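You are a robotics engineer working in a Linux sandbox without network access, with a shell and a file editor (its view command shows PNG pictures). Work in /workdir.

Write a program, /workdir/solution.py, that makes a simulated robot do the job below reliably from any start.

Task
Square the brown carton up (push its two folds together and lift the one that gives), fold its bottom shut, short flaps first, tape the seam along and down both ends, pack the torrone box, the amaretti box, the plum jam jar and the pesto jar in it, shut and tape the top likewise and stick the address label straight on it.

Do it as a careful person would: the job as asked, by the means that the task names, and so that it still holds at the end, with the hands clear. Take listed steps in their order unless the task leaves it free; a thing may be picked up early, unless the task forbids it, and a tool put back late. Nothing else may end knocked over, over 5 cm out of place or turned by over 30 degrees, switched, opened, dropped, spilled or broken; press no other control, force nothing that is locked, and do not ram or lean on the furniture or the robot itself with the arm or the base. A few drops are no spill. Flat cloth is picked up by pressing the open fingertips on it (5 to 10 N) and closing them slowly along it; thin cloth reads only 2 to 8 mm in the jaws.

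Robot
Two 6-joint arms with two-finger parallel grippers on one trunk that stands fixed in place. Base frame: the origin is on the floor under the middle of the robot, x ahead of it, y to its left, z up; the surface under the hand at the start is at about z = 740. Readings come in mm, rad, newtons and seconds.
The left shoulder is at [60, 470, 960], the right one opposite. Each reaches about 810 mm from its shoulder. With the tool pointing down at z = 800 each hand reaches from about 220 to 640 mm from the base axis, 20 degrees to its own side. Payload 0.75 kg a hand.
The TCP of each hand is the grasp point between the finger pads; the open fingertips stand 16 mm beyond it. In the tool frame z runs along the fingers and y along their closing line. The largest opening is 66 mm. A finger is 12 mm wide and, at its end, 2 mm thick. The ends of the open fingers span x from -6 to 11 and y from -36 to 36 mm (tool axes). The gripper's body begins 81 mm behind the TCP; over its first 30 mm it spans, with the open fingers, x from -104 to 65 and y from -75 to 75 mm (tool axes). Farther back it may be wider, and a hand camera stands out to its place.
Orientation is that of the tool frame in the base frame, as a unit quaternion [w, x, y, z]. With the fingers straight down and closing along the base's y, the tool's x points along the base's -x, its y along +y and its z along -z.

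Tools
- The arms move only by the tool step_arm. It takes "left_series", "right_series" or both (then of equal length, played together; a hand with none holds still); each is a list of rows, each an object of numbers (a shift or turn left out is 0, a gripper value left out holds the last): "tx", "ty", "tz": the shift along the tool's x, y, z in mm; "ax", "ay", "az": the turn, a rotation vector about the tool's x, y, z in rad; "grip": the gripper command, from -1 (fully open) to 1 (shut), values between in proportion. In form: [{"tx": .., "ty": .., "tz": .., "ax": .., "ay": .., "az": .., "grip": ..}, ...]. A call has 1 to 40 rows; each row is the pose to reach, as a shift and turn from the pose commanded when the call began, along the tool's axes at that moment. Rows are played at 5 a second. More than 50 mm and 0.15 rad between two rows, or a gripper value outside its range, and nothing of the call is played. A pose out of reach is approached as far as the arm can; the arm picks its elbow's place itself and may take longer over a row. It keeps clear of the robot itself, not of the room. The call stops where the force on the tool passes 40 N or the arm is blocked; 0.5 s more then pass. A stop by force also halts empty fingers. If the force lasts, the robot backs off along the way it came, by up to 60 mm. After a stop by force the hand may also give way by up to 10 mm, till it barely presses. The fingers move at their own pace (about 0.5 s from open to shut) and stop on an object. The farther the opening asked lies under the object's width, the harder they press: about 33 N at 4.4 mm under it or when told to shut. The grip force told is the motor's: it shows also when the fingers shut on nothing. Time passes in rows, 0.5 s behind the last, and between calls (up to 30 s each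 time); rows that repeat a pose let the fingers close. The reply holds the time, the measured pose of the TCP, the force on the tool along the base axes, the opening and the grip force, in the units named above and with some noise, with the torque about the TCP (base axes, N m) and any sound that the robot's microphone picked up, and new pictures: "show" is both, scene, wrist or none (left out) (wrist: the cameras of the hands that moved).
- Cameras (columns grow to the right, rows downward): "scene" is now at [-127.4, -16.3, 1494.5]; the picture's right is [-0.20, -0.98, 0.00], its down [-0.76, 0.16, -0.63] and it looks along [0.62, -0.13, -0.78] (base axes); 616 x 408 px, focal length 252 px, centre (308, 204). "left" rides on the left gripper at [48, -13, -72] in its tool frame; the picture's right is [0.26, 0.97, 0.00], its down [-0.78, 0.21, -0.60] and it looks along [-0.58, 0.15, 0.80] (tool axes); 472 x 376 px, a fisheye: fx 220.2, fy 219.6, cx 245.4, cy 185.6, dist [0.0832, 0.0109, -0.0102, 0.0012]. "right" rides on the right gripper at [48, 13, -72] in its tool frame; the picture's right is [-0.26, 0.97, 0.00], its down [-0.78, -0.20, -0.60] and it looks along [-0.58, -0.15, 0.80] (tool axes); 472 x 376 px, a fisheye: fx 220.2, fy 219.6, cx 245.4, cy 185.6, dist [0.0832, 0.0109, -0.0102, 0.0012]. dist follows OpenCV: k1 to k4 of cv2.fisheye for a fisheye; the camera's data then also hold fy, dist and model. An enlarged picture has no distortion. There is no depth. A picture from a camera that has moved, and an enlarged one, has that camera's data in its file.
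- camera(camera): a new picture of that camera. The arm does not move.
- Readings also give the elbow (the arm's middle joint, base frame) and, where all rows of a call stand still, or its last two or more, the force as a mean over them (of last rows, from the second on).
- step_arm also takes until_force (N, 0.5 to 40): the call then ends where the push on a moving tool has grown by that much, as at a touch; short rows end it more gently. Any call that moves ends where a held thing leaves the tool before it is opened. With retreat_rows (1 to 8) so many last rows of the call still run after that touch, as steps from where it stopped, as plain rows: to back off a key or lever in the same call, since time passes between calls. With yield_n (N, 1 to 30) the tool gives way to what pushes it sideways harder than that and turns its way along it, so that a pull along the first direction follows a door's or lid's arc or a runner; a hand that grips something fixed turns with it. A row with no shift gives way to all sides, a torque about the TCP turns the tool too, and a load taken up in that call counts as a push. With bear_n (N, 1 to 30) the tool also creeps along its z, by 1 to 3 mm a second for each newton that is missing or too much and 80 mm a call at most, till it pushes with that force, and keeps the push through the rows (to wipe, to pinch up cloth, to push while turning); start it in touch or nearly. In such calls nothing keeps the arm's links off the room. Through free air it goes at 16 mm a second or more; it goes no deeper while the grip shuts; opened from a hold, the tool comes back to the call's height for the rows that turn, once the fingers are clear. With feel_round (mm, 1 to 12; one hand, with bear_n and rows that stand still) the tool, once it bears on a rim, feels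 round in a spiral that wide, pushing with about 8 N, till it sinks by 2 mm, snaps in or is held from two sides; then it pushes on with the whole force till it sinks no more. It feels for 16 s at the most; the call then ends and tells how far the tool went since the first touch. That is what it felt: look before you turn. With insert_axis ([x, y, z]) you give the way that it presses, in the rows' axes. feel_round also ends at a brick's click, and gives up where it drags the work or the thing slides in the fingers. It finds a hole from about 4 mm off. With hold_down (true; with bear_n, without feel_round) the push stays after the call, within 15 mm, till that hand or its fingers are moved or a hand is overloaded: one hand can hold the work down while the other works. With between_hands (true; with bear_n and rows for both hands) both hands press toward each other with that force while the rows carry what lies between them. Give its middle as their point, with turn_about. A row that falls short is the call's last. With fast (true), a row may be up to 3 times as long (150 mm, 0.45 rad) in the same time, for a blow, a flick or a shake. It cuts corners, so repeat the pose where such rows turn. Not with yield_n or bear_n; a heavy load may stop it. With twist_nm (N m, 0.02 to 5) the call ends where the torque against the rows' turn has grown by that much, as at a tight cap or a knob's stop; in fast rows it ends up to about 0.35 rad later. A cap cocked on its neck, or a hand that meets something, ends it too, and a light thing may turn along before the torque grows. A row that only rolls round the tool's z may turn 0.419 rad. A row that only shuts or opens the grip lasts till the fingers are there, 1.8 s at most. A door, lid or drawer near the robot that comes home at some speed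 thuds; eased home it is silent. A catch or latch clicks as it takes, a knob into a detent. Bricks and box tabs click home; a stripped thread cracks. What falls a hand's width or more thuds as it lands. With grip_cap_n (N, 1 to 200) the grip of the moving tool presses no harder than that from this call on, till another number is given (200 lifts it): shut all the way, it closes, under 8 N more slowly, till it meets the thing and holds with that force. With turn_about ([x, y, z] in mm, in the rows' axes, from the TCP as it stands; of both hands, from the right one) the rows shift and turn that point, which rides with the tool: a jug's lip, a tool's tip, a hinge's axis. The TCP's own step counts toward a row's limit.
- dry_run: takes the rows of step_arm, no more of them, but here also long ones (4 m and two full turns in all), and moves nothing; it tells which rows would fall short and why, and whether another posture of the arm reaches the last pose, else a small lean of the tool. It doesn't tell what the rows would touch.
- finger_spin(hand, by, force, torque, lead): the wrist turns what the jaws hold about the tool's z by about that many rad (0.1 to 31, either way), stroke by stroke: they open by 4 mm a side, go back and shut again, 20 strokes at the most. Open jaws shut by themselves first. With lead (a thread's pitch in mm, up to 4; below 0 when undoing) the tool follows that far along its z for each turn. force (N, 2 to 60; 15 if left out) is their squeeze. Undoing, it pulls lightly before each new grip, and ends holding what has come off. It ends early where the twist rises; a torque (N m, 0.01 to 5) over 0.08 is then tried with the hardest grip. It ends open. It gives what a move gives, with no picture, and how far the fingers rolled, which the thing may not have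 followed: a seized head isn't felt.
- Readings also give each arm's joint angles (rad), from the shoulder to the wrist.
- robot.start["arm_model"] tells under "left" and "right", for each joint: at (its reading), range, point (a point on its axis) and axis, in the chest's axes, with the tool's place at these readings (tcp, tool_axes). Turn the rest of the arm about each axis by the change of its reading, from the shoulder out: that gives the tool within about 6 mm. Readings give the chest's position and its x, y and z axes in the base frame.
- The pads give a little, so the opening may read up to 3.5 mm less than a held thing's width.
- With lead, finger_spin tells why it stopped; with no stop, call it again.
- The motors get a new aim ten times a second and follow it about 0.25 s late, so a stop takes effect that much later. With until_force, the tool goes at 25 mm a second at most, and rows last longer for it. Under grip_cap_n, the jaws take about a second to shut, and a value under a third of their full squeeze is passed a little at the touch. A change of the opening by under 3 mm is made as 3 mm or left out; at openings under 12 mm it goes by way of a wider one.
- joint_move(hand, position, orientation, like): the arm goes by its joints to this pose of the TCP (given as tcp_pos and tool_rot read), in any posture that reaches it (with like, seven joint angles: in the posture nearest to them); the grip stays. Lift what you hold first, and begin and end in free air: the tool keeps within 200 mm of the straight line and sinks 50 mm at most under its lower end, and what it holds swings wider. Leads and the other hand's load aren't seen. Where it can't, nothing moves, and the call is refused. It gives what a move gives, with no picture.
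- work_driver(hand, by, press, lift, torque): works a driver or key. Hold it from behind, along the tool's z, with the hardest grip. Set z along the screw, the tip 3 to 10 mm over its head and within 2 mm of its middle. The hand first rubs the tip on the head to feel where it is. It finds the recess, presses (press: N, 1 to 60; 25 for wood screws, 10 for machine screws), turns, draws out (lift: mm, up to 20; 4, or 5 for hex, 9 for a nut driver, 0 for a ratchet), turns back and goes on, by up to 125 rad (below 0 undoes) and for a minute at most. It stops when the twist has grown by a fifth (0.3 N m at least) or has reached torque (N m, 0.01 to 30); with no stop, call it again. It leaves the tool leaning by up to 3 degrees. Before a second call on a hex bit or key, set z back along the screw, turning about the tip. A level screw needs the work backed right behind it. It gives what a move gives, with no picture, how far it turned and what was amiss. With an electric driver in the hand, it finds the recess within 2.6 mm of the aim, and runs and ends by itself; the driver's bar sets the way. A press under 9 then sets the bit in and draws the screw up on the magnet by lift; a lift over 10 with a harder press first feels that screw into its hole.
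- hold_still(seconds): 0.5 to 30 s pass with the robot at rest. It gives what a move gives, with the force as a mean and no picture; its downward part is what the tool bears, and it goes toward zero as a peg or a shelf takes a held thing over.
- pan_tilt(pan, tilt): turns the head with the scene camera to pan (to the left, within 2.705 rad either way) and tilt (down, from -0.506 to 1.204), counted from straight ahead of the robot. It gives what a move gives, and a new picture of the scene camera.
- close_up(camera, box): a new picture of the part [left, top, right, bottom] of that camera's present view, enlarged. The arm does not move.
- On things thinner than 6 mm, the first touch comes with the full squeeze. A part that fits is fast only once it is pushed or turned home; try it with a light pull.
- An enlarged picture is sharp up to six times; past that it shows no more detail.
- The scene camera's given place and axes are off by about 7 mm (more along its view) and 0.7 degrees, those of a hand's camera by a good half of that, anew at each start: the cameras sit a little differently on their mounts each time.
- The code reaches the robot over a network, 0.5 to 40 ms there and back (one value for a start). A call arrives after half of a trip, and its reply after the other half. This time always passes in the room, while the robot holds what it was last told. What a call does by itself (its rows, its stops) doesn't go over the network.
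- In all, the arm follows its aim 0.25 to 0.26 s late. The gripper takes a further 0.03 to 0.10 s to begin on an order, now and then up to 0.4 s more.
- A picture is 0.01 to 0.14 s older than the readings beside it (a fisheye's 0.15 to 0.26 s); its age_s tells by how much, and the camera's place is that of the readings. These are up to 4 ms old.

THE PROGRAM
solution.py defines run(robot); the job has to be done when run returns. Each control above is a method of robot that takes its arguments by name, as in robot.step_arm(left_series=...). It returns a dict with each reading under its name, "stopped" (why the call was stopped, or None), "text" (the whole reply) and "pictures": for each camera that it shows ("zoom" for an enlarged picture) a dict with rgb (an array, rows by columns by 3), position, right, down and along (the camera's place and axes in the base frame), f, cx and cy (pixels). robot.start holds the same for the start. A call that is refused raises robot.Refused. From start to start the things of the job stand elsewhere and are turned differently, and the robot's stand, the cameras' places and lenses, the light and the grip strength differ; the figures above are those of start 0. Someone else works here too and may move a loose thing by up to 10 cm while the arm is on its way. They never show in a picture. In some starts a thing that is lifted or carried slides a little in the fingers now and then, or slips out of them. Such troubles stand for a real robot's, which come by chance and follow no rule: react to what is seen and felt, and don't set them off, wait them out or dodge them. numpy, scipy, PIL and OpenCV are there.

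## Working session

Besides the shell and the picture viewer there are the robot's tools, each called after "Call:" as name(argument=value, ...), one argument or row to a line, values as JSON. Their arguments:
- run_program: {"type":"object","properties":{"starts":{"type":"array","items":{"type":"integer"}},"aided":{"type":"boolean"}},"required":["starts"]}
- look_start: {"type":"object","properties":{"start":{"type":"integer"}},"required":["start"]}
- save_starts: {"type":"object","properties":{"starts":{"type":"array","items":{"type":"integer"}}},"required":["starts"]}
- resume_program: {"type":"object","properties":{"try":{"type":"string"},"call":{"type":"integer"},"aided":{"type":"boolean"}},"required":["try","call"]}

Start 0 reads:
time: 0.0
left_tcp_pos: [303.1, 183.3, 1068.1]
left_tool_rot: [-0.006, 0.002, 1.0, 0.008]
left_wrist_force: [-0.3, -0.1, 0.4]
left_wrist_torque: [0.02, 0.0, -0.01]
left_gripper_width: 66.0
left_finger_force: 0.1
left_joint angles: [0.867, 0.07, 0.0, 1.459, 0.0, 1.634, 0.864]
left_elbow: [112.0, 408.9, 1254.9]
right_tcp_pos: [338.9, -96.8, 1036.5]
right_tool_rot: [-0.007, -0.002, 1.0, -0.008]
right_wrist_force: [-0.7, 0.3, -0.2]
right_wrist_torque: [-0.01, 0.0, -0.02]
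right_gripper_width: 66.0
right_finger_force: 0.0
right_joint angles: [0.929, 0.396, 0.0, 1.098, 0.002, 1.669, 0.923]
right_elbow: [162.1, -332.9, 1213.9]
chest position: [0.2, 0.1, 960.1]
chest axes: [[1.0, 0.0, 0.0], [0.0, 1.0, 0.0], [0.0, 0.0, 1.0]]
head pan, tilt: [-0.202, 0.89]
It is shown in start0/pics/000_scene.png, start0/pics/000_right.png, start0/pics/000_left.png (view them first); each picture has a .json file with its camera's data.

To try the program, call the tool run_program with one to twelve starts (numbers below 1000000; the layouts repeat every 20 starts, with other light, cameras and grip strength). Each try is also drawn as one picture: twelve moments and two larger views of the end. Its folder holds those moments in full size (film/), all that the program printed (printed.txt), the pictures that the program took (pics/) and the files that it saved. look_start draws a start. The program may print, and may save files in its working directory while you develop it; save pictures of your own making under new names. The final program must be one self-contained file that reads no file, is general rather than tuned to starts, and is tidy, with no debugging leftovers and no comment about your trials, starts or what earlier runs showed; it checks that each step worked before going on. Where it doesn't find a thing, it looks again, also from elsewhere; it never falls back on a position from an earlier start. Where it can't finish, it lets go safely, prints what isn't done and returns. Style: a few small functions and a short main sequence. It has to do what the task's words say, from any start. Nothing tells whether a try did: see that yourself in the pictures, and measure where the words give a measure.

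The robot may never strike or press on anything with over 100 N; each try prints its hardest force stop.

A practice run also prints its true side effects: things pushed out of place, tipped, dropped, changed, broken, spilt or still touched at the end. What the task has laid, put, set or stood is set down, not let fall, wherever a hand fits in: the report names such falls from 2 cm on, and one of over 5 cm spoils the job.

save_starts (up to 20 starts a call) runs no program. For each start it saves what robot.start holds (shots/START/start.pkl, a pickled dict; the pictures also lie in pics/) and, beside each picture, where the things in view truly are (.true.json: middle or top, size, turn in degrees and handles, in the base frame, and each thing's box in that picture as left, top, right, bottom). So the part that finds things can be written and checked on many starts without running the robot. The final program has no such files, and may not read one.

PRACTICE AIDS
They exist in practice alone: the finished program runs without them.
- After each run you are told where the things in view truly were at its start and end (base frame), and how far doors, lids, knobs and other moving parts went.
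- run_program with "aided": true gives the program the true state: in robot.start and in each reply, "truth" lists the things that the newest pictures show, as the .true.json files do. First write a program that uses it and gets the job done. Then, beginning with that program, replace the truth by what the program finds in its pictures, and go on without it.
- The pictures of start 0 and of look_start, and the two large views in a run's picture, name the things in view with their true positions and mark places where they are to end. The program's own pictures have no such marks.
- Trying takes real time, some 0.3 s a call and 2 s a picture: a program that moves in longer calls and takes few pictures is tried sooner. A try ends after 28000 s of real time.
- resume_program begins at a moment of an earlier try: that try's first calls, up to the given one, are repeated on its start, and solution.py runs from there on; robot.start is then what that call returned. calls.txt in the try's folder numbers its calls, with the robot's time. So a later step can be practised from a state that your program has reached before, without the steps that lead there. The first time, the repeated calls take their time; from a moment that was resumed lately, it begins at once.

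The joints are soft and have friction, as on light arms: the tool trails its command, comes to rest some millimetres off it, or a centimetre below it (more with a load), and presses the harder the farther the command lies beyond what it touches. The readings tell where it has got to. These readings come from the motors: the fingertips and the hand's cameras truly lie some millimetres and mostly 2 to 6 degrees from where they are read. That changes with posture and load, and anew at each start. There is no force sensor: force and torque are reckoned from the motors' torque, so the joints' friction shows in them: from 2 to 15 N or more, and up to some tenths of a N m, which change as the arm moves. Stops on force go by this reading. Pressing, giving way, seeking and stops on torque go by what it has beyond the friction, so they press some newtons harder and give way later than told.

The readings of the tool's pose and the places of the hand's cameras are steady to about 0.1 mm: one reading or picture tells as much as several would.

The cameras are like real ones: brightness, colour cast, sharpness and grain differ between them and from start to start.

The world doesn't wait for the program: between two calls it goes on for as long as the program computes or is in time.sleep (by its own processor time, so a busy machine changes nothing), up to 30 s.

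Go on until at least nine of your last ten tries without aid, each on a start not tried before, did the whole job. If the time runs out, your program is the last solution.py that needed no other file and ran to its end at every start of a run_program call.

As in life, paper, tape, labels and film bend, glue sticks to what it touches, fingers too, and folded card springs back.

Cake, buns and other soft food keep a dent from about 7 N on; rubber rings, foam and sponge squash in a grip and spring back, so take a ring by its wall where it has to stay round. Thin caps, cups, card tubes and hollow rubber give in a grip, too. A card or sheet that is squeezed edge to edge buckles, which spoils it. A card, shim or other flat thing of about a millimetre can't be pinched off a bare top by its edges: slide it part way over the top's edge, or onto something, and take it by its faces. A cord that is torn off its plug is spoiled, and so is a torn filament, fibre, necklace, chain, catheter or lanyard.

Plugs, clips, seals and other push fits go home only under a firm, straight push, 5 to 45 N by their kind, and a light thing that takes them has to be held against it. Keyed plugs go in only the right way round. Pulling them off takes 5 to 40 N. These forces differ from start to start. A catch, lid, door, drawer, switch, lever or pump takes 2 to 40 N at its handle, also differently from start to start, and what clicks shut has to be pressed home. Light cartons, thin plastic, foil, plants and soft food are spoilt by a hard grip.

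```bash
cd /workdir; ls -laR . | head -50; nproc; free -g; python3 -V; pip list 2>/dev/null | head -60
```

```text
.:
total 16
drwxr-xr-x  4 agent agent 4096 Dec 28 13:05 .
drwxr-xr-x 22 root  root  4096 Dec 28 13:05 ..
drwxr-xr-x  2 agent agent 4096 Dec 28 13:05 pics
drwxr-xr-x  3 agent agent 4096 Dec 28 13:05 start0

./pics:
total 8
drwxr-xr-x 2 agent agent 4096 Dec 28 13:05 .
drwxr-xr-x 4 agent agent 4096 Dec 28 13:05 ..

./start0:
total 12
drwxr-xr-x 3 agent agent 4096 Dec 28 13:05 .
drwxr-xr-x 4 agent agent 4096 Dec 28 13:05 ..
drwxr-xr-x 2 agent agent 4096 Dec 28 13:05 pics

./start0/pics:
total 860
drwxr-xr-x 2 agent agent   4096 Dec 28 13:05 .
drwxr-xr-x 3 agent agent   4096 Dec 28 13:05 ..
-rw-r--r-- 1 agent agent    271 Jan  1  1970 000_left.json
-rw-r--r-- 1 agent agent 288025 Jan  1  1970 000_left.png
-rw-r--r-- 1 agent agent    273 Jan  1  1970 000_right.json
-rw-r--r-- 1 agent agent 228427 Jan  1  1970 000_right.png
-rw-r--r-- 1 agent agent    196 Jan  1  1970 000_scene.json
-rw-r--r-- 1 agent agent 338182 Jan  1  1970 000_scene.png
2
               total        used        free      shared  buff/cache   available
Mem:               3           0           3           0           0           3
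Swap:              0           0           0
Python 3.13.15
```

View /workdir/start0/pics/000_scene.png

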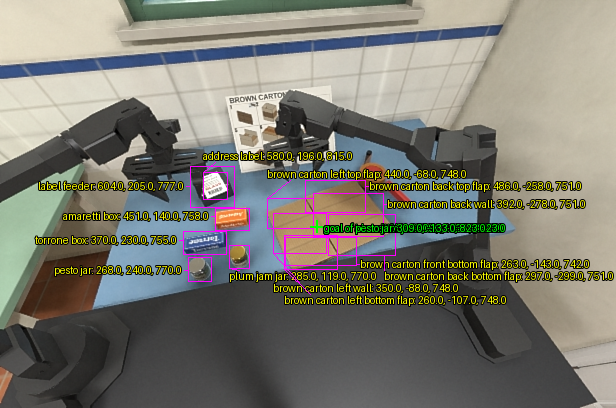

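View /workdir/start0/pics/000_right.png

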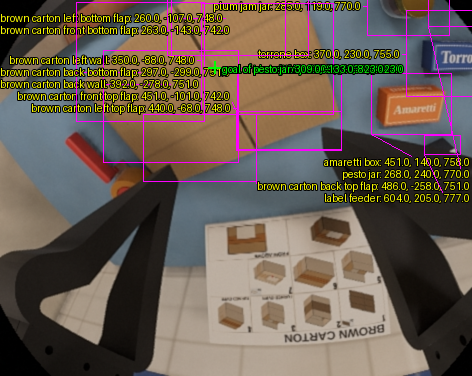

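View /workdir/start0/pics/000_left.png

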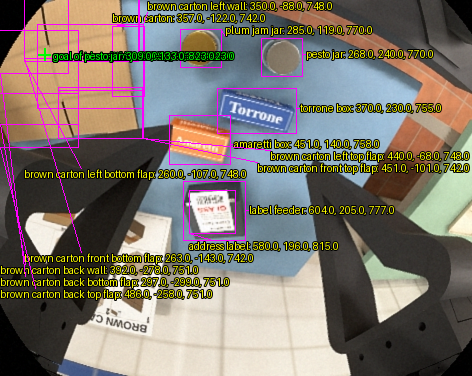

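Call:
save_starts(
  starts=[0,1,2,3,4,5,6,7,8,9,10,11,12,13,14,15,16,17,18,19],
)

```text
shots/0: start.pkl, pics/000_scene.true.json, pics/000_right.true.json, pics/000_left.true.json
shots/1: start.pkl, pics/000_scene.true.json, pics/000_right.true.json, pics/000_left.true.json
shots/2: start.pkl, pics/000_scene.true.json, pics/000_right.true.json, pics/000_left.true.json
shots/3: start.pkl, pics/000_scene.true.json, pics/000_right.true.json, pics/000_left.true.json
shots/4: start.pkl, pics/000_scene.true.json, pics/000_right.true.json, pics/000_left.true.json
shots/5: start.pkl, pics/000_scene.true.json, pics/000_right.true.json, pics/000_left.true.json
shots/6: start.pkl, pics/000_scene.true.json, pics/000_right.true.json, pics/000_left.true.json
shots/7: start.pkl, pics/000_scene.true.json, pics/000_right.true.json, pics/000_left.true.json
shots/8: start.pkl, pics/000_scene.true.json, pics/000_right.true.json, pics/000_left.true.json
shots/9: start.pkl, pics/000_scene.true.json, pics/000_right.true.json, pics/000_left.true.json
shots/10: start.pkl, pics/000_scene.true.json, pics/000_right.true.json, pics/000_left.true.json
shots/11: start.pkl, pics/000_scene.true.json, pics/000_right.true.json, pics/000_left.true.json
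shots/12: start.pkl, pics/000_scene.true.json, pics/000_right.true.json, pics/000_left.true.json
shots/13: start.pkl, pics/000_scene.true.json, pics/000_right.true.json, pics/000_left.true.json
shots/14: start.pkl, pics/000_scene.true.json, pics/000_right.true.json, pics/000_left.true.json
shots/15: start.pkl, pics/000_scene.true.json, pics/000_right.true.json, pics/000_left.true.json
shots/16: start.pkl, pics/000_scene.true.json, pics/000_right.true.json, pics/000_left.true.json
shots/17: start.pkl, pics/000_scene.true.json, pics/000_right.true.json, pics/000_left.true.json
shots/18: start.pkl, pics/000_scene.true.json, pics/000_right.true.json, pics/000_left.true.json
shots/19: start.pkl, pics/000_scene.true.json, pics/000_right.true.json, pics/000_left.true.json
```

```bash
cd /workdir; cat shots/0/pics/000_scene.true.json | python3 -c "
import json,sys
d=json.load(sys.stdin)
print(type(d))
for x in (d if isinstance(d,list) else d.items()): print(x)
"; python3 -c "
import pickle
d=pickle.load(open('shots/0/start.pkl','rb'))
for k,v in d.items():
    if k=='pictures':
        for c,p in v.items(): print(c,{a:(b if a!='rgb' else b.shape) for a,b in p.items()})
    else: print(k,repr(v))
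"
```

```text
<class 'dict'>
('time_s', 0.0)
('things', [{'name': 'brown carton', 'centre': [357.0, -122.0, 742.0], 'size': [230.0, 111.0, 4.0], 'yaw': -78.0, 'tilt': 0, 'foot_top_z': [740.0, 743.0]}, {'name': 'torrone box', 'centre': [370.0, 230.0, 755.0], 'size': [130.0, 45.0, 30.0], 'yaw': 90.0, 'tilt': 0, 'foot_top_z': [740.0, 770.0], 'box': [183, 231, 226, 254]}, {'name': 'brown carton inside', 'top': [309.0, -133.0, 823.0], 'size': [218.0, 148.0], 'yaw': -78.0}, {'name': 'amaretti box', 'centre': [451.0, 140.0, 758.0], 'size': [110.0, 55.0, 36.0], 'yaw': 88.0, 'tilt': 0, 'foot_top_z': [740.0, 776.0], 'box': [215, 208, 249, 230]}, {'name': 'plum jam jar', 'centre': [285.0, 119.0, 770.0], 'size': [54.0, 54.0, 60.0], 'yaw': -88.0, 'tilt': 0, 'foot_top_z': [740.0, 800.0], 'box': [229, 245, 249, 268]}, {'name': 'pesto jar', 'centre': [268.0, 240.0, 770.0], 'size': [54.0, 54.0, 60.0], 'yaw': -101.0, 'tilt': 0, 'foot_top_z': [740.0, 800.0], 'box': [188, 257, 211, 281]}, {'name': 'address label', 'centre': [580.0, 196.0, 815.0], 'size': [76.0, 114.0, 0.0], 'yaw': -70.0, 'tilt': 0, 'foot_top_z': [814.0, 816.0], 'box': [203, 172, 227, 199]}, {'name': 'brown carton left wall', 'centre': [350.0, -88.0, 748.0], 'moves': 'turns', 'axis': [-0.98, -0.21, 0.0], 'pivot': [367.0, -166.0, 749.0], 'now': 2.0, 'shut_open': [90.0, 0.0], 'box': [273, 213, 326, 253]}, {'name': 'brown carton left bottom flap', 'centre': [260.0, -107.0, 748.0], 'handles': [[233.0, -139.0, 749.0]], 'moves': 'turns', 'axis': [0.21, -0.98, 0.03], 'pivot': [299.0, -99.0, 748.0], 'now': 0.0, 'shut_open': [90.0, 0.0], 'box': [284, 235, 337, 269]}, {'name': 'brown carton left top flap', 'centre': [440.0, -68.0, 748.0], 'handles': [[472.0, -61.0, 748.0]], 'moves': 'turns', 'axis': [-0.21, 0.98, -0.03], 'pivot': [400.0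, -77.0, 748.0], 'now': 0.0, 'shut_open': [90.0, 0.0], 'box': [267, 198, 313, 228]}, {'name': 'brown carton front bottom flap', 'centre': [263.0, -143.0, 742.0], 'handles': [[224.0, -113.0, 742.0]], 'moves': 'turns', 'axis': [-0.21, 0.98, 0.0], 'pivot': [303.0, -134.0, 742.0], 'now': 0.0, 'shut_open': [90.0, 0.0], 'box': [285, 237, 356, 265]}, {'name': 'brown carton front top flap', 'centre': [451.0, -101.0, 742.0], 'handles': [[483.0, -94.0, 742.0]], 'moves': 'turns', 'axis': [0.21, -0.98, 0.0], 'pivot': [412.0, -110.0, 742.0], 'now': 0.0, 'shut_open': [90.0, 0.0]}, {'name': 'brown carton back wall', 'centre': [392.0, -278.0, 751.0], 'moves': 'turns', 'axis': [-0.98, -0.21, 0.0], 'pivot': [416.0, -390.0, 749.0], 'now': 178.0, 'shut_open': [90.0, 0.0], 'box': [313, 193, 383, 236]}, {'name': 'brown carton back bottom flap', 'centre': [297.0, -299.0, 751.0], 'handles': [[274.0, -342.0, 751.0]], 'moves': 'turns', 'axis': [0.21, -0.98, 0.0], 'pivot': [337.0, -290.0, 751.0], 'now': 0.0, 'shut_open': [90.0, 0.0], 'box': [328, 214, 395, 255]}, {'name': 'brown carton back top flap', 'centre': [486.0, -258.0, 751.0], 'handles': [[517.0, -251.0, 751.0]], 'moves': 'turns', 'axis': [-0.21, 0.98, 0.0], 'pivot': [446.0, -266.0, 751.0], 'now': 0.0, 'shut_open': [90.0, 0.0], 'box': [305, 180, 365, 212]}, {'name': 'label feeder', 'centre': [604.0, 205.0, 777.0], 'size': [120.0, 118.0, 75.0], 'yaw': -70.0, 'tilt': 0, 'foot_top_z': [740.0, 815.0], 'box': [190, 166, 234, 207]}])
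stopped None
text 'time: 0.0\nleft_tcp_pos: [303.1, 183.3, 1068.1]\nleft_tool_rot: [-0.006, 0.002, 1.0, 0.008]\nleft_wrist_force: [-0.3, -0.1, 0.4]\nleft_wrist_torque: [0.02, 0.0, -0.01]\nleft_gripper_width: 66.0\nleft_finger_force: 0.1\nleft_joint angles: [0.867, 0.07, 0.0, 1.459, 0.0, 1.634, 0.864]\nleft_elbow: [112.0, 408.9, 1254.9]\nright_tcp_pos: [338.9, -96.8, 1036.5]\nright_tool_rot: [-0.007, -0.002, 1.0, -0.008]\nright_wrist_force: [-0.7, 0.3, -0.2]\nright_wrist_torque: [-0.01, 0.0, -0.02]\nright_gripper_width: 66.0\nright_finger_force: 0.0\nright_joint angles: [0.929, 0.396, 0.0, 1.098, 0.002, 1.669, 0.923]\nright_elbow: [162.1, -332.9, 1213.9]\nchest position: [0.2, 0.1, 960.1]\nchest axes: [[1.0, 0.0, 0.0], [0.0, 1.0, 0.0], [0.0, 0.0, 1.0]]\nhead pan, tilt: [-0.202, 0.89]'
time 0.0
left_tcp_pos [303.1, 183.3, 1068.1]
left_tool_rot [-0.006, 0.002, 1.0, 0.008]
left_wrist_force [-0.3, -0.1, 0.4]
left_wrist_torque [0.02, 0.0, -0.01]
left_gripper_width 66.0
left_finger_force 0.1
left_joint angles [0.867, 0.07, 0.0, 1.459, 0.0, 1.634, 0.864]
left_elbow [112.0, 408.9, 1254.9]
right_tcp_pos [338.9, -96.8, 1036.5]
right_tool_rot [-0.007, -0.002, 1.0, -0.008]
right_wrist_force [-0.7, 0.3, -0.2]
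right_wrist_torque [-0.01, 0.0, -0.02]
right_gripper_width 66.0
right_finger_force 0.0
right_joint angles [0.929, 0.396, 0.0, 1.098, 0.002, 1.669, 0.923]
right_elbow [162.1, -332.9, 1213.9]
chest position [0.2, 0.1, 960.1]
chest axes [[1.0, 0.0, 0.0], [0.0, 1.0, 0.0], [0.0, 0.0, 1.0]]
head pan, tilt [-0.202, 0.89]
scene {'position': array([-127.4,  -16.3, 1494.5]), 'right': array([-0.2008, -0.9796,  0.    ]), 'down': array([-0.7609,  0.156 , -0.6298]), 'along': array([ 0.617 , -0.1265, -0.7767]), 'f': 251.7, 'cx': 308.0, 'cy': 204.0, 'age_s': 0.037, 'rgb': (408, 616, 3)}
right {'position': array([ 291.6,  -83.3, 1108.8]), 'right': array([ 0.2518,  0.9676, -0.0191]), 'down': array([ 0.7846, -0.1925,  0.5893]), 'along': array([ 0.5666, -0.1634, -0.8077]), 'f': 220.2, 'cx': 245.4, 'cy': 185.6, 'fy': 219.6, 'dist': array([ 0.0832,  0.0109, -0.0102,  0.0012]), 'model': 'fisheye', 'age_s': 0.17, 'rgb': (376, 472, 3)}
left {'position': array([ 255. ,  169.6, 1140.6]), 'right': array([-0.2527,  0.9674,  0.0183]), 'down': array([0.7835, 0.1935, 0.5906]), 'along': array([ 0.5677,  0.1636, -0.8068]), 'f': 220.2, 'cx': 245.4, 'cy': 185.6, 'fy': 219.6, 'dist': array([ 0.0832,  0.0109, -0.0102,  0.0012]), 'model': 'fisheye', 'age_s': 0.24, 'rgb': (376, 472, 3)}
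arm_model {'left': {'at': [0.86795, 0.06912, 0.0, 1.45927, 0.0, 1.63415, 0.86359], 'range': [[-3.05433, 3.05433], [-1.81514, 1.22173], [0.0, 0.0], [0.03491, 3.10669], [-3.05433, 3.05433], [-1.8326, 2.19911], [-3.05433, 3.05433]], 'point': [[60.0, 470.0, -48.1], [60.0, 470.0, 0.0], [60.0, 470.0, 0.0], [111.8, 408.8, 295.2], [241.0, 256.4, 303.6], [305.6, 180.2, 307.9], [304.2, 181.8, 203.1]], 'axis': [[0.0, 0.0, -1.0], [0.763, 0.6464, 0.0], [0.0, 0.0, 0.0], [0.763, 0.6464, 0.0], [-0.6459, 0.7623, -0.0423], [0.763, 0.6465, 0.0001], [0.0135, -0.016, 0.9998]], 'slides': [False, False, False, False, False, False, False], 'tcp': [303.0, 183.4, 108.2], 'tool_axes': [[-0.9999, 0.0034, 0.0127], [0.0036, 0.9999, 0.016], [-0.0127, 0.016, -0.9998]]}, 'right': {'at': [0.92817, 0.39689, 0.0, 1.09868, 0.00244, 1.66784, 0.92328], 'range': [[-3.05433, 3.05433], [-1.81514, 1.22173], [0.0, 0.0], [0.03491, 3.10669], [-3.05433, 3.05433], [-1.8326, 2.19911], [-3.05433, 3.05433]], 'point': [[60.0, -470.0, -48.0], [60.0, -470.0, 0.0], [60.0, -470.0, 0.0], [162.4, -333.2, 253.7], [281.9, -173.6, 268.7], [341.7, -93.7, 276.2], [340.1, -95.4, 171.5]], 'axis': [[0.0, 0.0, 1.0], [-0.8005, 0.5993, 0.0], [0.0, 0.0, 0.0], [-0.8005, 0.5993, 0.0], [0.5976, 0.7982, 0.0752], [-0.8006, 0.5992, 0.0024], [-0.015, -0.0159, -0.9998]], 'slides': [False, False, False, False, False, False, False], 'tcp': [338.8, -96.9, 76.5], 'tool_axes': [[-0.9999, -0.0042, 0.0142], [-0.0044, 0.9999, -0.0159], [-0.0142, -0.0159, -0.9998]]}}
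```

```bash
cd /workdir; mkdir -p v; cat > mont.py <<'E'
import sys
from PIL import Image, ImageDraw
def montage(files,out,cols=3,scale=1.0,crop=None,labels=None):
    ims=[Image.open(f).convert('RGB') if isinstance(f,str) else f for f in files]
    if crop: ims=[i.crop(crop) for i in ims]
    ims=[i.resize((int(i.width*scale),int(i.height*scale)),Image.LANCZOS) for i in ims]
    w=max(i.width for i in ims);h=max(i.height for i in ims)
    rows=(len(ims)+cols-1)//cols
    M=Image.new('RGB',(w*cols,h*rows))
    d=ImageDraw.Draw(M)
    for k,i in enumerate(ims):
        M.paste(i,((k%cols)*w,(k//cols)*h))
        t=labels[k] if labels else (files[k].split('/')[-1][:-4] if isinstance(files[k],str) else str(k))
        d.rectangle([(k%cols)*w,(k//cols)*h,(k%cols)*w+6*len(t)+4,(k//cols)*h+12],fill=(0,0,0))
        d.text(((k%cols)*w+2,(k//cols)*h),t,fill=(255,255,0))
    M.save(out)
if __name__=='__main__':
    import argparse
    a=argparse.ArgumentParser();a.add_argument('f',nargs='+');a.add_argument('-o',default='v/m.png');a.add_argument('-c',type=int,default=3);a.add_argument('-s',type=float,default=1.0);a.add_argument('--crop')
    a=a.parse_args()
    montage(a.f,a.o,a.c,a.s,tuple(map(int,a.crop.split(','))) if a.crop else None)
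E
python3 -c "
import pickle,json
from PIL import Image
from mont import montage
ims=[Image.fromarray(pickle.load(open(f'shots/{s}/start.pkl','rb'))['pictures']['scene']['rgb']) for s in range(20)]
montage(ims,'v/m.png',cols=4,scale=1.0,crop=(110,70,510,320))
for s in range(20):
    d={}
    for c in ['scene','left','right']:
        for t in json.load(open(f'shots/{s}/pics/000_{c}.true.json'))['things']: d[t['name']]=t
    st=pickle.load(open(f'shots/{s}/start.pkl','rb'))
    print(s,' | '.join(f\"{n.replace('brown carton','C')} {[int(x) for x in t.get('centre',t.get('top'))]} {[int(x) for x in t['size']]} {int(t['yaw'])}\" for n,t in d.items() if 'size' in t))
"
```

```text
0 C [357, -122, 742] [230, 111, 4] -78 | torrone box [370, 230, 755] [130, 45, 30] 90 | C inside [309, -133, 823] [218, 148] -78 | amaretti box [451, 140, 758] [110, 55, 36] 88 | plum jam jar [285, 119, 770] [54, 54, 60] -88 | pesto jar [268, 240, 770] [54, 54, 60] -101 | address label [580, 196, 815] [76, 114, 0] -70 | label feeder [604, 205, 777] [120, 118, 75] -70
1 C [468, -93, 742] [230, 111, 4] -92 | torrone box [485, 149, 755] [130, 45, 30] 35 | C inside [419, -91, 823] [218, 148] -92 | amaretti box [477, 274, 758] [110, 55, 36] -5 | plum jam jar [339, 110, 770] [54, 54, 60] -73 | pesto jar [298, 189, 770] [54, 54, 60] -90 | address label [620, 188, 815] [76, 114, 0] -74 | label feeder [645, 195, 777] [120, 118, 75] -74
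2 C [387, -164, 742] [230, 111, 4] -61 | torrone box [315, 50, 755] [130, 45, 30] -90 | C inside [343, -187, 823] [218, 148] -61 | amaretti box [397, 77, 758] [110, 55, 36] -88 | plum jam jar [237, -7, 770] [54, 54, 60] 7 | pesto jar [225, 67, 770] [54, 54, 60] -88 | address label [498, 108, 815] [76, 114, 0] -82 | label feeder [524, 111, 777] [120, 118, 75] -82
3 C [383, -190, 742] [230, 111, 4] -107 | torrone box [313, 33, 755] [130, 45, 30] 51 | C inside [336, -176, 823] [218, 148] -107 | amaretti box [447, 56, 758] [110, 55, 36] -80 | plum jam jar [270, 156, 770] [54, 54, 60] 31 | pesto jar [434, 205, 770] [54, 54, 60] 59 | address label [558, 45, 815] [76, 114, 0] -97 | label feeder [584, 42, 777] [120, 118, 75] -97
4 C [345, -70, 742] [230, 111, 4] -90 | torrone box [310, 145, 755] [130, 45, 30] -89 | C inside [295, -70, 823] [218, 148] -90 | amaretti box [393, 140, 758] [110, 55, 36] -89 | plum jam jar [227, 105, 770] [54, 54, 60] -90 | pesto jar [364, 256, 770] [54, 54, 60] -9 | address label [505, 140, 815] [76, 114, 0] -90 | label feeder [531, 140, 777] [120, 118, 75] -90
5 C [360, -98, 742] [230, 111, 4] -73 | torrone box [411, 310, 755] [130, 45, 30] -157 | C inside [312, -112, 823] [218, 148] -73 | amaretti box [520, 127, 758] [110, 55, 36] -88 | plum jam jar [419, 104, 770] [54, 54, 60] 80 | pesto jar [322, 118, 770] [54, 54, 60] 150 | address label [607, 115, 815] [76, 114, 0] -98 | label feeder [632, 112, 777] [120, 118, 75] -98
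6 C [372, -134, 742] [230, 111, 4] -99 | torrone box [318, 86, 755] [130, 45, 30] -98 | C inside [323, -126, 823] [218, 148] -99 | amaretti box [368, 254, 758] [110, 55, 36] 61 | plum jam jar [399, 83, 770] [54, 54, 60] -1 | pesto jar [232, 165, 770] [54, 54, 60] -177 | address label [506, 173, 815] [76, 114, 0] -90 | label feeder [532, 173, 777] [120, 118, 75] -90
7 C [445, -120, 742] [230, 111, 4] -90 | torrone box [485, 195, 755] [130, 45, 30] 174 | C inside [395, -120, 823] [218, 148] -90 | amaretti box [493, 90, 758] [110, 55, 36] -89 | plum jam jar [405, 52, 770] [54, 54, 60] 145 | pesto jar [337, 182, 770] [54, 54, 60] -23 | address label [605, 90, 815] [76, 114, 0] -90 | label feeder [631, 90, 777] [120, 118, 75] -90
8 C [345, -170, 742] [230, 111, 4] -90 | torrone box [272, 0, 755] [130, 45, 30] -12 | C inside [295, -170, 823] [218, 148] -90 | amaretti box [393, 40, 758] [110, 55, 36] -89 | plum jam jar [376, 163, 770] [54, 54, 60] -15 | pesto jar [238, 108, 770] [54, 54, 60] -164 | address label [505, 40, 815] [76, 114, 0] -90 | label feeder [531, 40, 777] [120, 118, 75] -90
9 C [459, -55, 742] [230, 111, 4] -91 | torrone box [362, 163, 755] [130, 45, 30] -100 | C inside [409, -54, 823] [218, 148] -91 | amaretti box [469, 149, 758] [110, 55, 36] -90 | plum jam jar [280, 98, 770] [54, 54, 60] 72 | pesto jar [276, 253, 770] [54, 54, 60] -102 | address label [601, 145, 815] [76, 114, 0] -63 | label feeder [624, 157, 777] [120, 118, 75] -63
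10 C [345, -155, 742] [230, 111, 4] -71 | torrone box [410, 77, 755] [130, 45, 30] -87 | C inside [298, -171, 823] [218, 148] -71 | amaretti box [430, 256, 758] [110, 55, 36] 142 | plum jam jar [287, 43, 770] [54, 54, 60] -85 | pesto jar [267, 129, 770] [54, 54, 60] -108 | address label [580, 117, 815] [76, 114, 0] -76 | label feeder [606, 123, 777] [120, 118, 75] -76
11 C [328, -267, 742] [230, 111, 4] -74 | torrone box [367, -11, 755] [130, 45, 30] -99 | C inside [280, -280, 823] [218, 148] -74 | amaretti box [261, 157, 758] [110, 55, 36] 171 | plum jam jar [226, -59, 770] [54, 54, 60] -86 | pesto jar [222, 56, 770] [54, 54, 60] -177 | address label [500, 86, 815] [76, 114, 0] -103 | label feeder [526, 80, 777] [120, 118, 75] -103
12 C [422, -136, 742] [230, 111, 4] -68 | torrone box [420, 95, 755] [130, 45, 30] -84 | C inside [376, -154, 823] [218, 148] -68 | amaretti box [507, 107, 758] [110, 55, 36] -74 | plum jam jar [306, 66, 770] [54, 54, 60] -82 | pesto jar [366, 247, 770] [54, 54, 60] -75 | address label [626, 69, 815] [76, 114, 0] -89 | label feeder [652, 70, 777] [120, 118, 75] -89
13 C [339, -158, 742] [230, 111, 4] -62 | torrone box [405, 184, 755] [130, 45, 30] 159 | C inside [295, -181, 823] [218, 148] -62 | amaretti box [462, 63, 758] [110, 55, 36] -50 | plum jam jar [272, 34, 770] [54, 54, 60] -87 | pesto jar [263, 126, 770] [54, 54, 60] -68 | address label [577, 69, 815] [76, 114, 0] -84 | red tape gun [414, -512, 769] [307, 125, 58] 29
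14 C [395, -20, 742] [230, 111, 4] -90 | torrone box [360, 195, 755] [130, 45, 30] -89 | C inside [345, -20, 823] [218, 148] -90 | amaretti box [443, 190, 758] [110, 55, 36] -89 | plum jam jar [271, 140, 770] [54, 54, 60] -75 | pesto jar [370, 320, 770] [54, 54, 60] 120 | address label [555, 190, 815] [76, 114, 0] -90 | label feeder [581, 190, 777] [120, 118, 75] -90
15 C [424, -119, 742] [230, 111, 4] -94 | torrone box [618, 194, 755] [130, 45, 30] -11 | C inside [374, -116, 823] [218, 148] -94 | amaretti box [468, 131, 758] [110, 55, 36] -84 | plum jam jar [358, 101, 770] [54, 54, 60] -87 | pesto jar [365, 257, 770] [54, 54, 60] -32 | address label [592, 60, 815] [76, 114, 0] -103 | label feeder [617, 55, 777] [120, 118, 75] -103
16 C [302, -201, 742] [230, 111, 4] -97 | torrone box [310, 45, 755] [130, 45, 30] -89 | C inside [253, -195, 823] [218, 148] -97 | amaretti box [407, 106, 758] [110, 55, 36] 63 | plum jam jar [231, 5, 770] [54, 54, 60] -101 | pesto jar [238, 104, 770] [54, 54, 60] -76 | address label [556, 41, 815] [76, 114, 0] -79 | label feeder [581, 46, 777] [120, 118, 75] -79
17 C [345, -170, 742] [230, 111, 4] -90 | torrone box [310, 45, 755] [130, 45, 30] -89 | C inside [295, -170, 823] [218, 148] -90 | amaretti box [393, 40, 758] [110, 55, 36] -89 | plum jam jar [223, 106, 770] [54, 54, 60] 140 | pesto jar [308, 180, 770] [54, 54, 60] 1 | address label [505, 40, 815] [76, 114, 0] -90 | label feeder [531, 40, 777] [120, 118, 75] -90
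18 C [390, -112, 742] [230, 111, 4] -67 | torrone box [409, 245, 755] [130, 45, 30] -95 | C inside [345, -131, 823] [218, 148] -67 | amaretti box [524, 227, 758] [110, 55, 36] -80 | plum jam jar [527, 104, 770] [54, 54, 60] 20 | pesto jar [354, 94, 770] [54, 54, 60] -74 | address label [615, 177, 815] [76, 114, 0] -96 | label feeder [641, 175, 777] [120, 118, 75] -96
19 C [386, -151, 742] [230, 111, 4] -124 | torrone box [296, 94, 755] [130, 45, 30] -91 | C inside [345, -124, 823] [218, 148] -124 | amaretti box [393, 90, 758] [110, 55, 36] -89 | plum jam jar [262, 219, 770] [54, 54, 60] -55 | pesto jar [380, 220, 770] [54, 54, 60] -88 | address label [490, 82, 815] [76, 114, 0] -77 | label feeder [515, 88, 777] [120, 118, 75] -77
```

View /workdir/v/m.png

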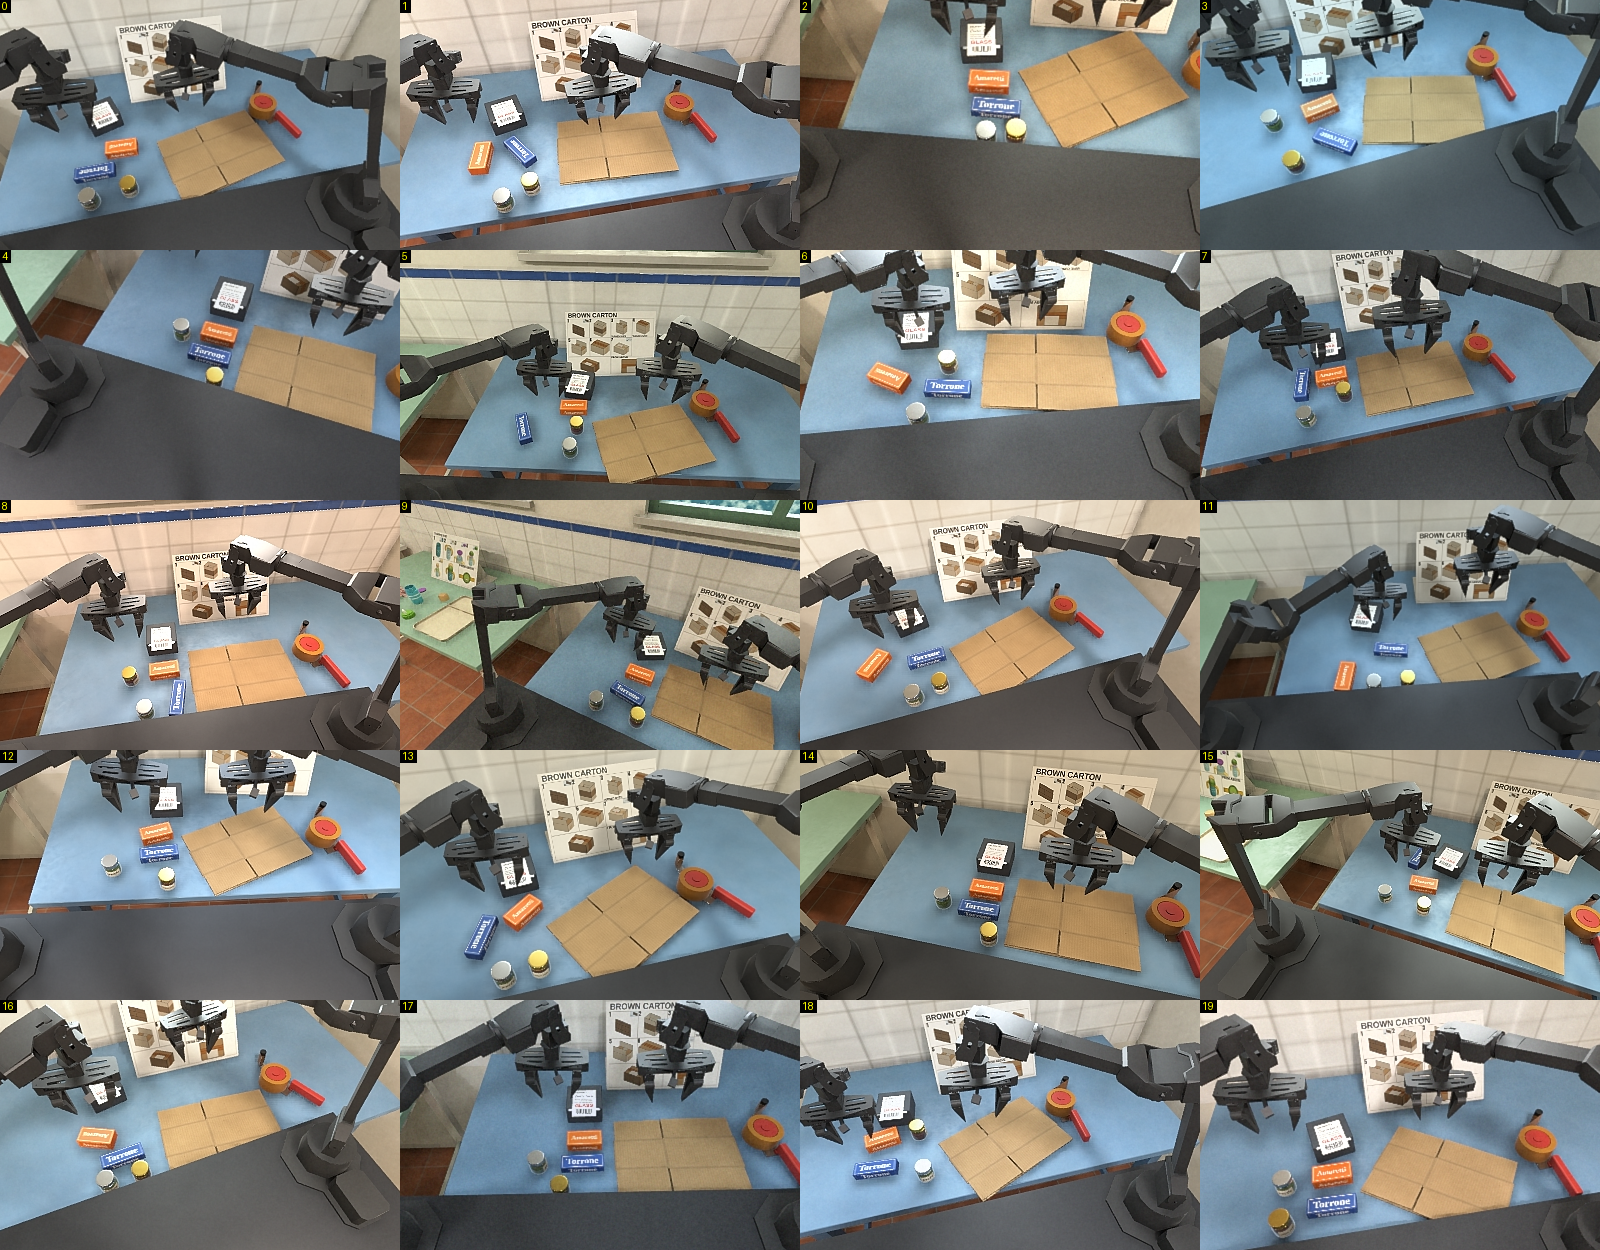

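```bash
cd /workdir; cat > solution.py <<'E'
import numpy as np, os, sys, json
def run(robot):
    print(os.getcwd(), os.listdir('.'), sys.version)
    print([m for m in dir(robot) if not m.startswith('_')])
    for t in robot.start.get('truth',[]): print(t)
    r=robot.joint_move(hand='right',position=[330,-520,1100],orientation=[0,0,1,0])
    print(r['text'])
    r=robot.joint_move(hand='left',position=[330,420,1100],orientation=[0,0,1,0])
    r=robot.pan_tilt(pan=-0.1,tilt=0.8)
    p=r['pictures']['scene']
    def box(c,h):
        d=np.array(c)-p['position']; z=d@p['along']
        u=p['cx']+p['f']*(d@p['right'])/z; v=p['cy']+p['f']*(d@p['down'])/z
        return [int(u-h*1.5),int(v-h),int(u+h*1.5),int(v+h)]
    for t in r['truth']: print(t)
    for c,h in [([720,-80,880],50),([440,-460,770],35),([600,200,790],25),([360,-200,745],60),([350,180,760],40)]:
        z=robot.close_up(camera='scene',box=box(c,h))
        print(z['pictures']['zoom']['rgb'].shape, z['pictures']['zoom']['f'])
    r=robot.camera(camera='right')
E
```

```text
(no output)
```

Call:
run_program(
  starts=[0],
  aided=true,
)

```text
start 0: the program ran to its end; ended at 5 s after 9 calls; force stops 0; side effects: none; picture: runs/002_start0/film.png
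truly, at the start (base frame, mm): brown carton middle [357.0, -122.0, 742.0], turned -78.0 degrees; torrone box middle [370.0, 230.0, 755.0], turned 90.0 degrees; brown carton inside top [309.0, -133.0, 823.0], turned -78.0 degrees; amaretti box middle [451.0, 140.0, 758.0], turned 88.0 degrees; plum jam jar middle [285.0, 119.0, 770.0], turned -88.0 degrees; pesto jar middle [268.0, 240.0, 770.0], turned -101.0 degrees; address label middle [580.0, 196.0, 815.0], turned -70.0 degrees; brown carton left wall middle [350.0, -88.0, 748.0], turned to 2.0 degrees (shut 90.0, open 0.0); brown carton left bottom flap middle [260.0, -107.0, 748.0], turned to 0.0 degrees (shut 90.0, open 0.0); brown carton left top flap middle [440.0, -68.0, 748.0], turned to 0.0 degrees (shut 90.0, open 0.0); brown carton front bottom flap middle [263.0, -143.0, 742.0], turned to 0.0 degrees (shut 90.0, open 0.0); brown carton front top flap middle [451.0, -101.0, 742.0], turned to 0.0 degrees (shut 90.0, open 0.0); brown carton back wall middle [392.0, -278.0, 751.0], turned to 178.0 degrees (shut 90.0, open 0.0); brown carton back bottom flap middle [297.0, -299.0, 751.0], turned to 0.0 degrees (shut 90.0, open 0.0); brown carton back top flap middle [486.0, -258.0, 751.0], turned to 0.0 degrees (shut 90.0, open 0.0); label feeder middle [604.0, 205.0, 777.0], turned -70.0 degrees
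truly, at the end (base frame, mm): brown carton middle [357.0, -122.0, 742.0], turned -78.0 degrees; torrone box middle [370.0, 230.0, 755.0], turned 90.0 degrees; brown carton inside top [309.0, -133.0, 823.0], turned -78.0 degrees; amaretti box middle [451.0, 140.0, 758.0], turned 88.0 degrees; plum jam jar middle [285.0, 119.0, 770.0], turned -88.0 degrees; pesto jar middle [268.0, 240.0, 770.0], turned -101.0 degrees; address label middle [580.0, 196.0, 815.0], turned -70.0 degrees; red tape gun middle [505.0, -445.0, 769.0], turned 16.0 degrees; brown carton back bottom flap middle [297.0, -299.0, 751.0], turned to 0.0 degrees (shut 90.0, open 0.0); brown carton back wall middle [392.0, -278.0, 751.0], turned to 178.0 degrees (shut 90.0, open 0.0)
truly, parts that move: brown carton left wall turns from 90 (shut) to 0 (open) degrees: 2 at the start, 2 to 2 on the way, 2 at the end; brown carton left bottom flap turns from 90 (shut) to 0 (open) degrees: 0 at the start, 0 to 0 on the way, 0 at the end; brown carton left top flap turns from 90 (shut) to 0 (open) degrees: 0 at the start, 0 to 0 on the way, 0 at the end; brown carton front bottom flap turns from 90 (shut) to 0 (open) degrees: 0 at the start, 0 to 0 on the way, 0 at the end; brown carton front top flap turns from 90 (shut) to 0 (open) degrees: 0 at the start, 0 to 0 on the way, 0 at the end; brown carton back wall turns from 90 (shut) to 0 (open) degrees: 178 at the start, 178 to 178 on the way, 178 at the end; brown carton back bottom flap turns from 90 (shut) to 0 (open) degrees: 0 at the start, 0 to 0 on the way, 0 at the end; brown carton back top flap turns from 90 (shut) to 0 (open) degrees: 0 at the start, 0 to 0 on the way, 0 at the end
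ize': [120.0, 118.0, 75.0], 'yaw': -70.0, 'tilt': 0, 'foot_top_z': [740.0, 815.0]}
time: 2.0
left_tcp_pos: [303.4, 183.5, 1068.1]
left_tool_rot: [-0.005, 0.002, 1.0, 0.009]
left_wrist_force: [0.1, 0.7, -0.3]
left_wrist_torque: [-0.08, -0.03, -0.08]
left_gripper_width: 66.0
left_finger_force: 0.0
left_joint angles: [0.867, 0.07, 0.0, 1.459, -0.002, 1.634, 0.864]
left_elbow: [112.0, 408.9, 1254.9]
right_tcp_pos: [332.5, -518.2, 1095.0]
right_tool_rot: [-0.008, -0.001, 1.0, 0.004]
right_wrist_force: [6.0, -0.4, 1.9]
right_wrist_torque: [0.01, -0.08, -0.1]
right_gripper_width: 66.0
right_finger_force: 0.0
right_joint angles: [-0.18, -0.257, 0.0, 1.73, 0.005, 1.686, -0.182]
right_elbow: [42.0, -467.0, 1265.0]
chest position: [0.2, 0.1, 960.1]
chest axes: [[1.0, -0.0001, 0.0], [0.0001, 1.0, 0.0], [0.0, 0.0, 1.0]]
head pan, tilt: [-0.202, 0.89]
{'name': 'brown carton', 'centre': [357.0, -122.0, 742.0], 'size': [230.0, 111.0, 4.0], 'yaw': -78.0, 'tilt': 0, 'foot_top_z': [740.0, 743.0]}
{'name': 'torrone box', 'centre': [370.0, 230.0, 755.0], 'size': [130.0, 45.0, 30.0], 'yaw': 90.0, 'tilt': 0, 'foot_top_z': [740.0, 770.0]}
{'name': 'brown carton inside', 'top': [309.0, -133.0, 823.0], 'size': [218.0, 148.0], 'yaw': -78.0}
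{'name': 'amaretti box', 'centre': [451.0, 140.0, 758.0], 'size': [110.0, 55.0, 36.0], 'yaw': 88.0, 'tilt': 0, 'foot_top_z': [740.0, 776.0]}
{'name': 'plum jam jar', 'centre': [285.0, 119.0, 770.0], 'size': [54.0, 54.0, 60.0], 'yaw': -88.0, 'tilt': 0, 'foot_top_z': [740.0, 800.0]}
{'name': 'pesto jar', 'centre': [268.0, 240.0, 770.0], 'size': [54.0, 54.0, 60.0], 'yaw': -101.0, 'tilt': 0, 'foot_top_z': [740.0, 800.0]}
{'name': 'address label', 'centre': [580.0, 196.0, 815.0], 'size': [76.0, 114.0, 0.0], 'yaw': -70.0, 'tilt': 0, 'foot_top_z': [814.0, 816.0]}
{'name': 'red tape gun', 'centre': [505.0, -445.0, 769.0], 'size': [307.0, 125.0, 58.0], 'yaw': 16.0, 'tilt': 0, 'foot_top_z': [740.0, 798.0], 'handles': [[420.0, -488.0, 769.0]]}
{'name': 'brown carton back bottom flap', 'centre': [297.0, -299.0, 751.0], 'handles': [[274.0, -342.0, 751.0]], 'moves': 'turns', 'axis': [0.21, -0.98, 0.0], 'pivot': [337.0, -290.0, 751.0], 'now': 0.0, 'shut_open': [90.0, 0.0]}
{'name': 'brown carton back wall', 'centre': [392.0, -278.0, 751.0], 'moves': 'turns', 'axis': [-0.98, -0.21, 0.0], 'pivot': [416.0, -390.0, 749.0], 'now': 178.0, 'shut_open': [90.0, 0.0]}
(408, 616, 3) 1027.1
(408, 616, 3) 1467.3
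(408, 616, 3) 2054.2
(408, 616, 3) 855.9
(408, 616, 3) 1283.9
```

```bash
cd /workdir; ls runs runs/002_start0 runs/002_start0/*/; head -c 1200 runs/002_start0/printed.txt; cat runs/002_start0/calls.txt; python3 mont.py runs/002_start0/pics/*zoom*.png runs/002_start0/pics/*right.png -c 2 -s 1.3
```

```text
runs:
002_start0

runs/002_start0:
calls.txt
film
film.png
pics
printed.txt
solution.py

runs/002_start0/film/:
00_0s.png
01_0s.png
02_0s.png
03_5s.png
04_5s.png
05_5s.png
06_5s.png
07_5s.png
08_5s.png
09_5s.png
10_5s.png
11_5s.png

runs/002_start0/pics/:
000_left.json
000_left.png
000_right.json
000_right.png
000_scene.json
000_scene.png
003_scene.json
003_scene.png
004_zoom.json
004_zoom.png
005_zoom.json
005_zoom.png
006_zoom.json
006_zoom.png
007_zoom.json
007_zoom.png
008_zoom.json
008_zoom.png
009_right.json
009_right.png
/workdir/runs/002_start0 ['.link', 'solution.py', 'printed.txt', 'pics'] 3.13.15 (main, Aug  5 2026, 12:25:43) [GCC 15.3.0]
['Refused', 'start']
{'name': 'brown carton', 'centre': [357.0, -122.0, 742.0], 'size': [230.0, 111.0, 4.0], 'yaw': -78.0, 'tilt': 0, 'foot_top_z': [740.0, 743.0]}
{'name': 'torrone box', 'centre': [370.0, 230.0, 755.0], 'size': [130.0, 45.0, 30.0], 'yaw': 90.0, 'tilt': 0, 'foot_top_z': [740.0, 770.0]}
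{'name': 'brown carton inside', 'top': [309.0, -133.0, 823.0], 'size': [218.0, 148.0], 'yaw': -78.0}
{'name': 'amaretti box', 'centre': [451.0, 140.0, 758.0], 'size': [110.0, 55.0, 36.0], 'yaw': 88.0, 'tilt': 0, 'foot_top_z': [740.0, 776.0]}
{'name': 'plum jam jar', 'centre': [285.0, 119.0, 770.0], 'size': [54.0, 54.0, 60.0], 'yaw': -88.0, 'tilt': 0, 'foot_top_z': [740.0, 800.0]}
{'name': 'pesto jar', 'centre': [268.0, 240.0, 770.0], 'size': [54.0, 54.0, 60.0], 'yaw': -101.0, 'tilt': 0, 'foot_top_z': [740.0, 800.0]}
{'name': 'address label', 'centre': [580.0, 196.0, 815.0], 'size': [76.0, 114.0, 0.0], 'yaw': -70.0, 'tilt': 0, 'foot_top_z': [814.0, 816.0]}
{'name': 'brown carton left wall', 'centre': [350.0, -88.0, 748.0], 'moves': 'turns', 'axis': [-0.98, -0.21,1 2.0 s joint_move
2 3.5 s joint_move
3 4.6 s pan_tilt
4 4.6 s close_up
5 4.6 s close_up
6 4.7 s close_up
7 4.7 s close_up
8 4.7 s close_up
9 4.7 s camera
```

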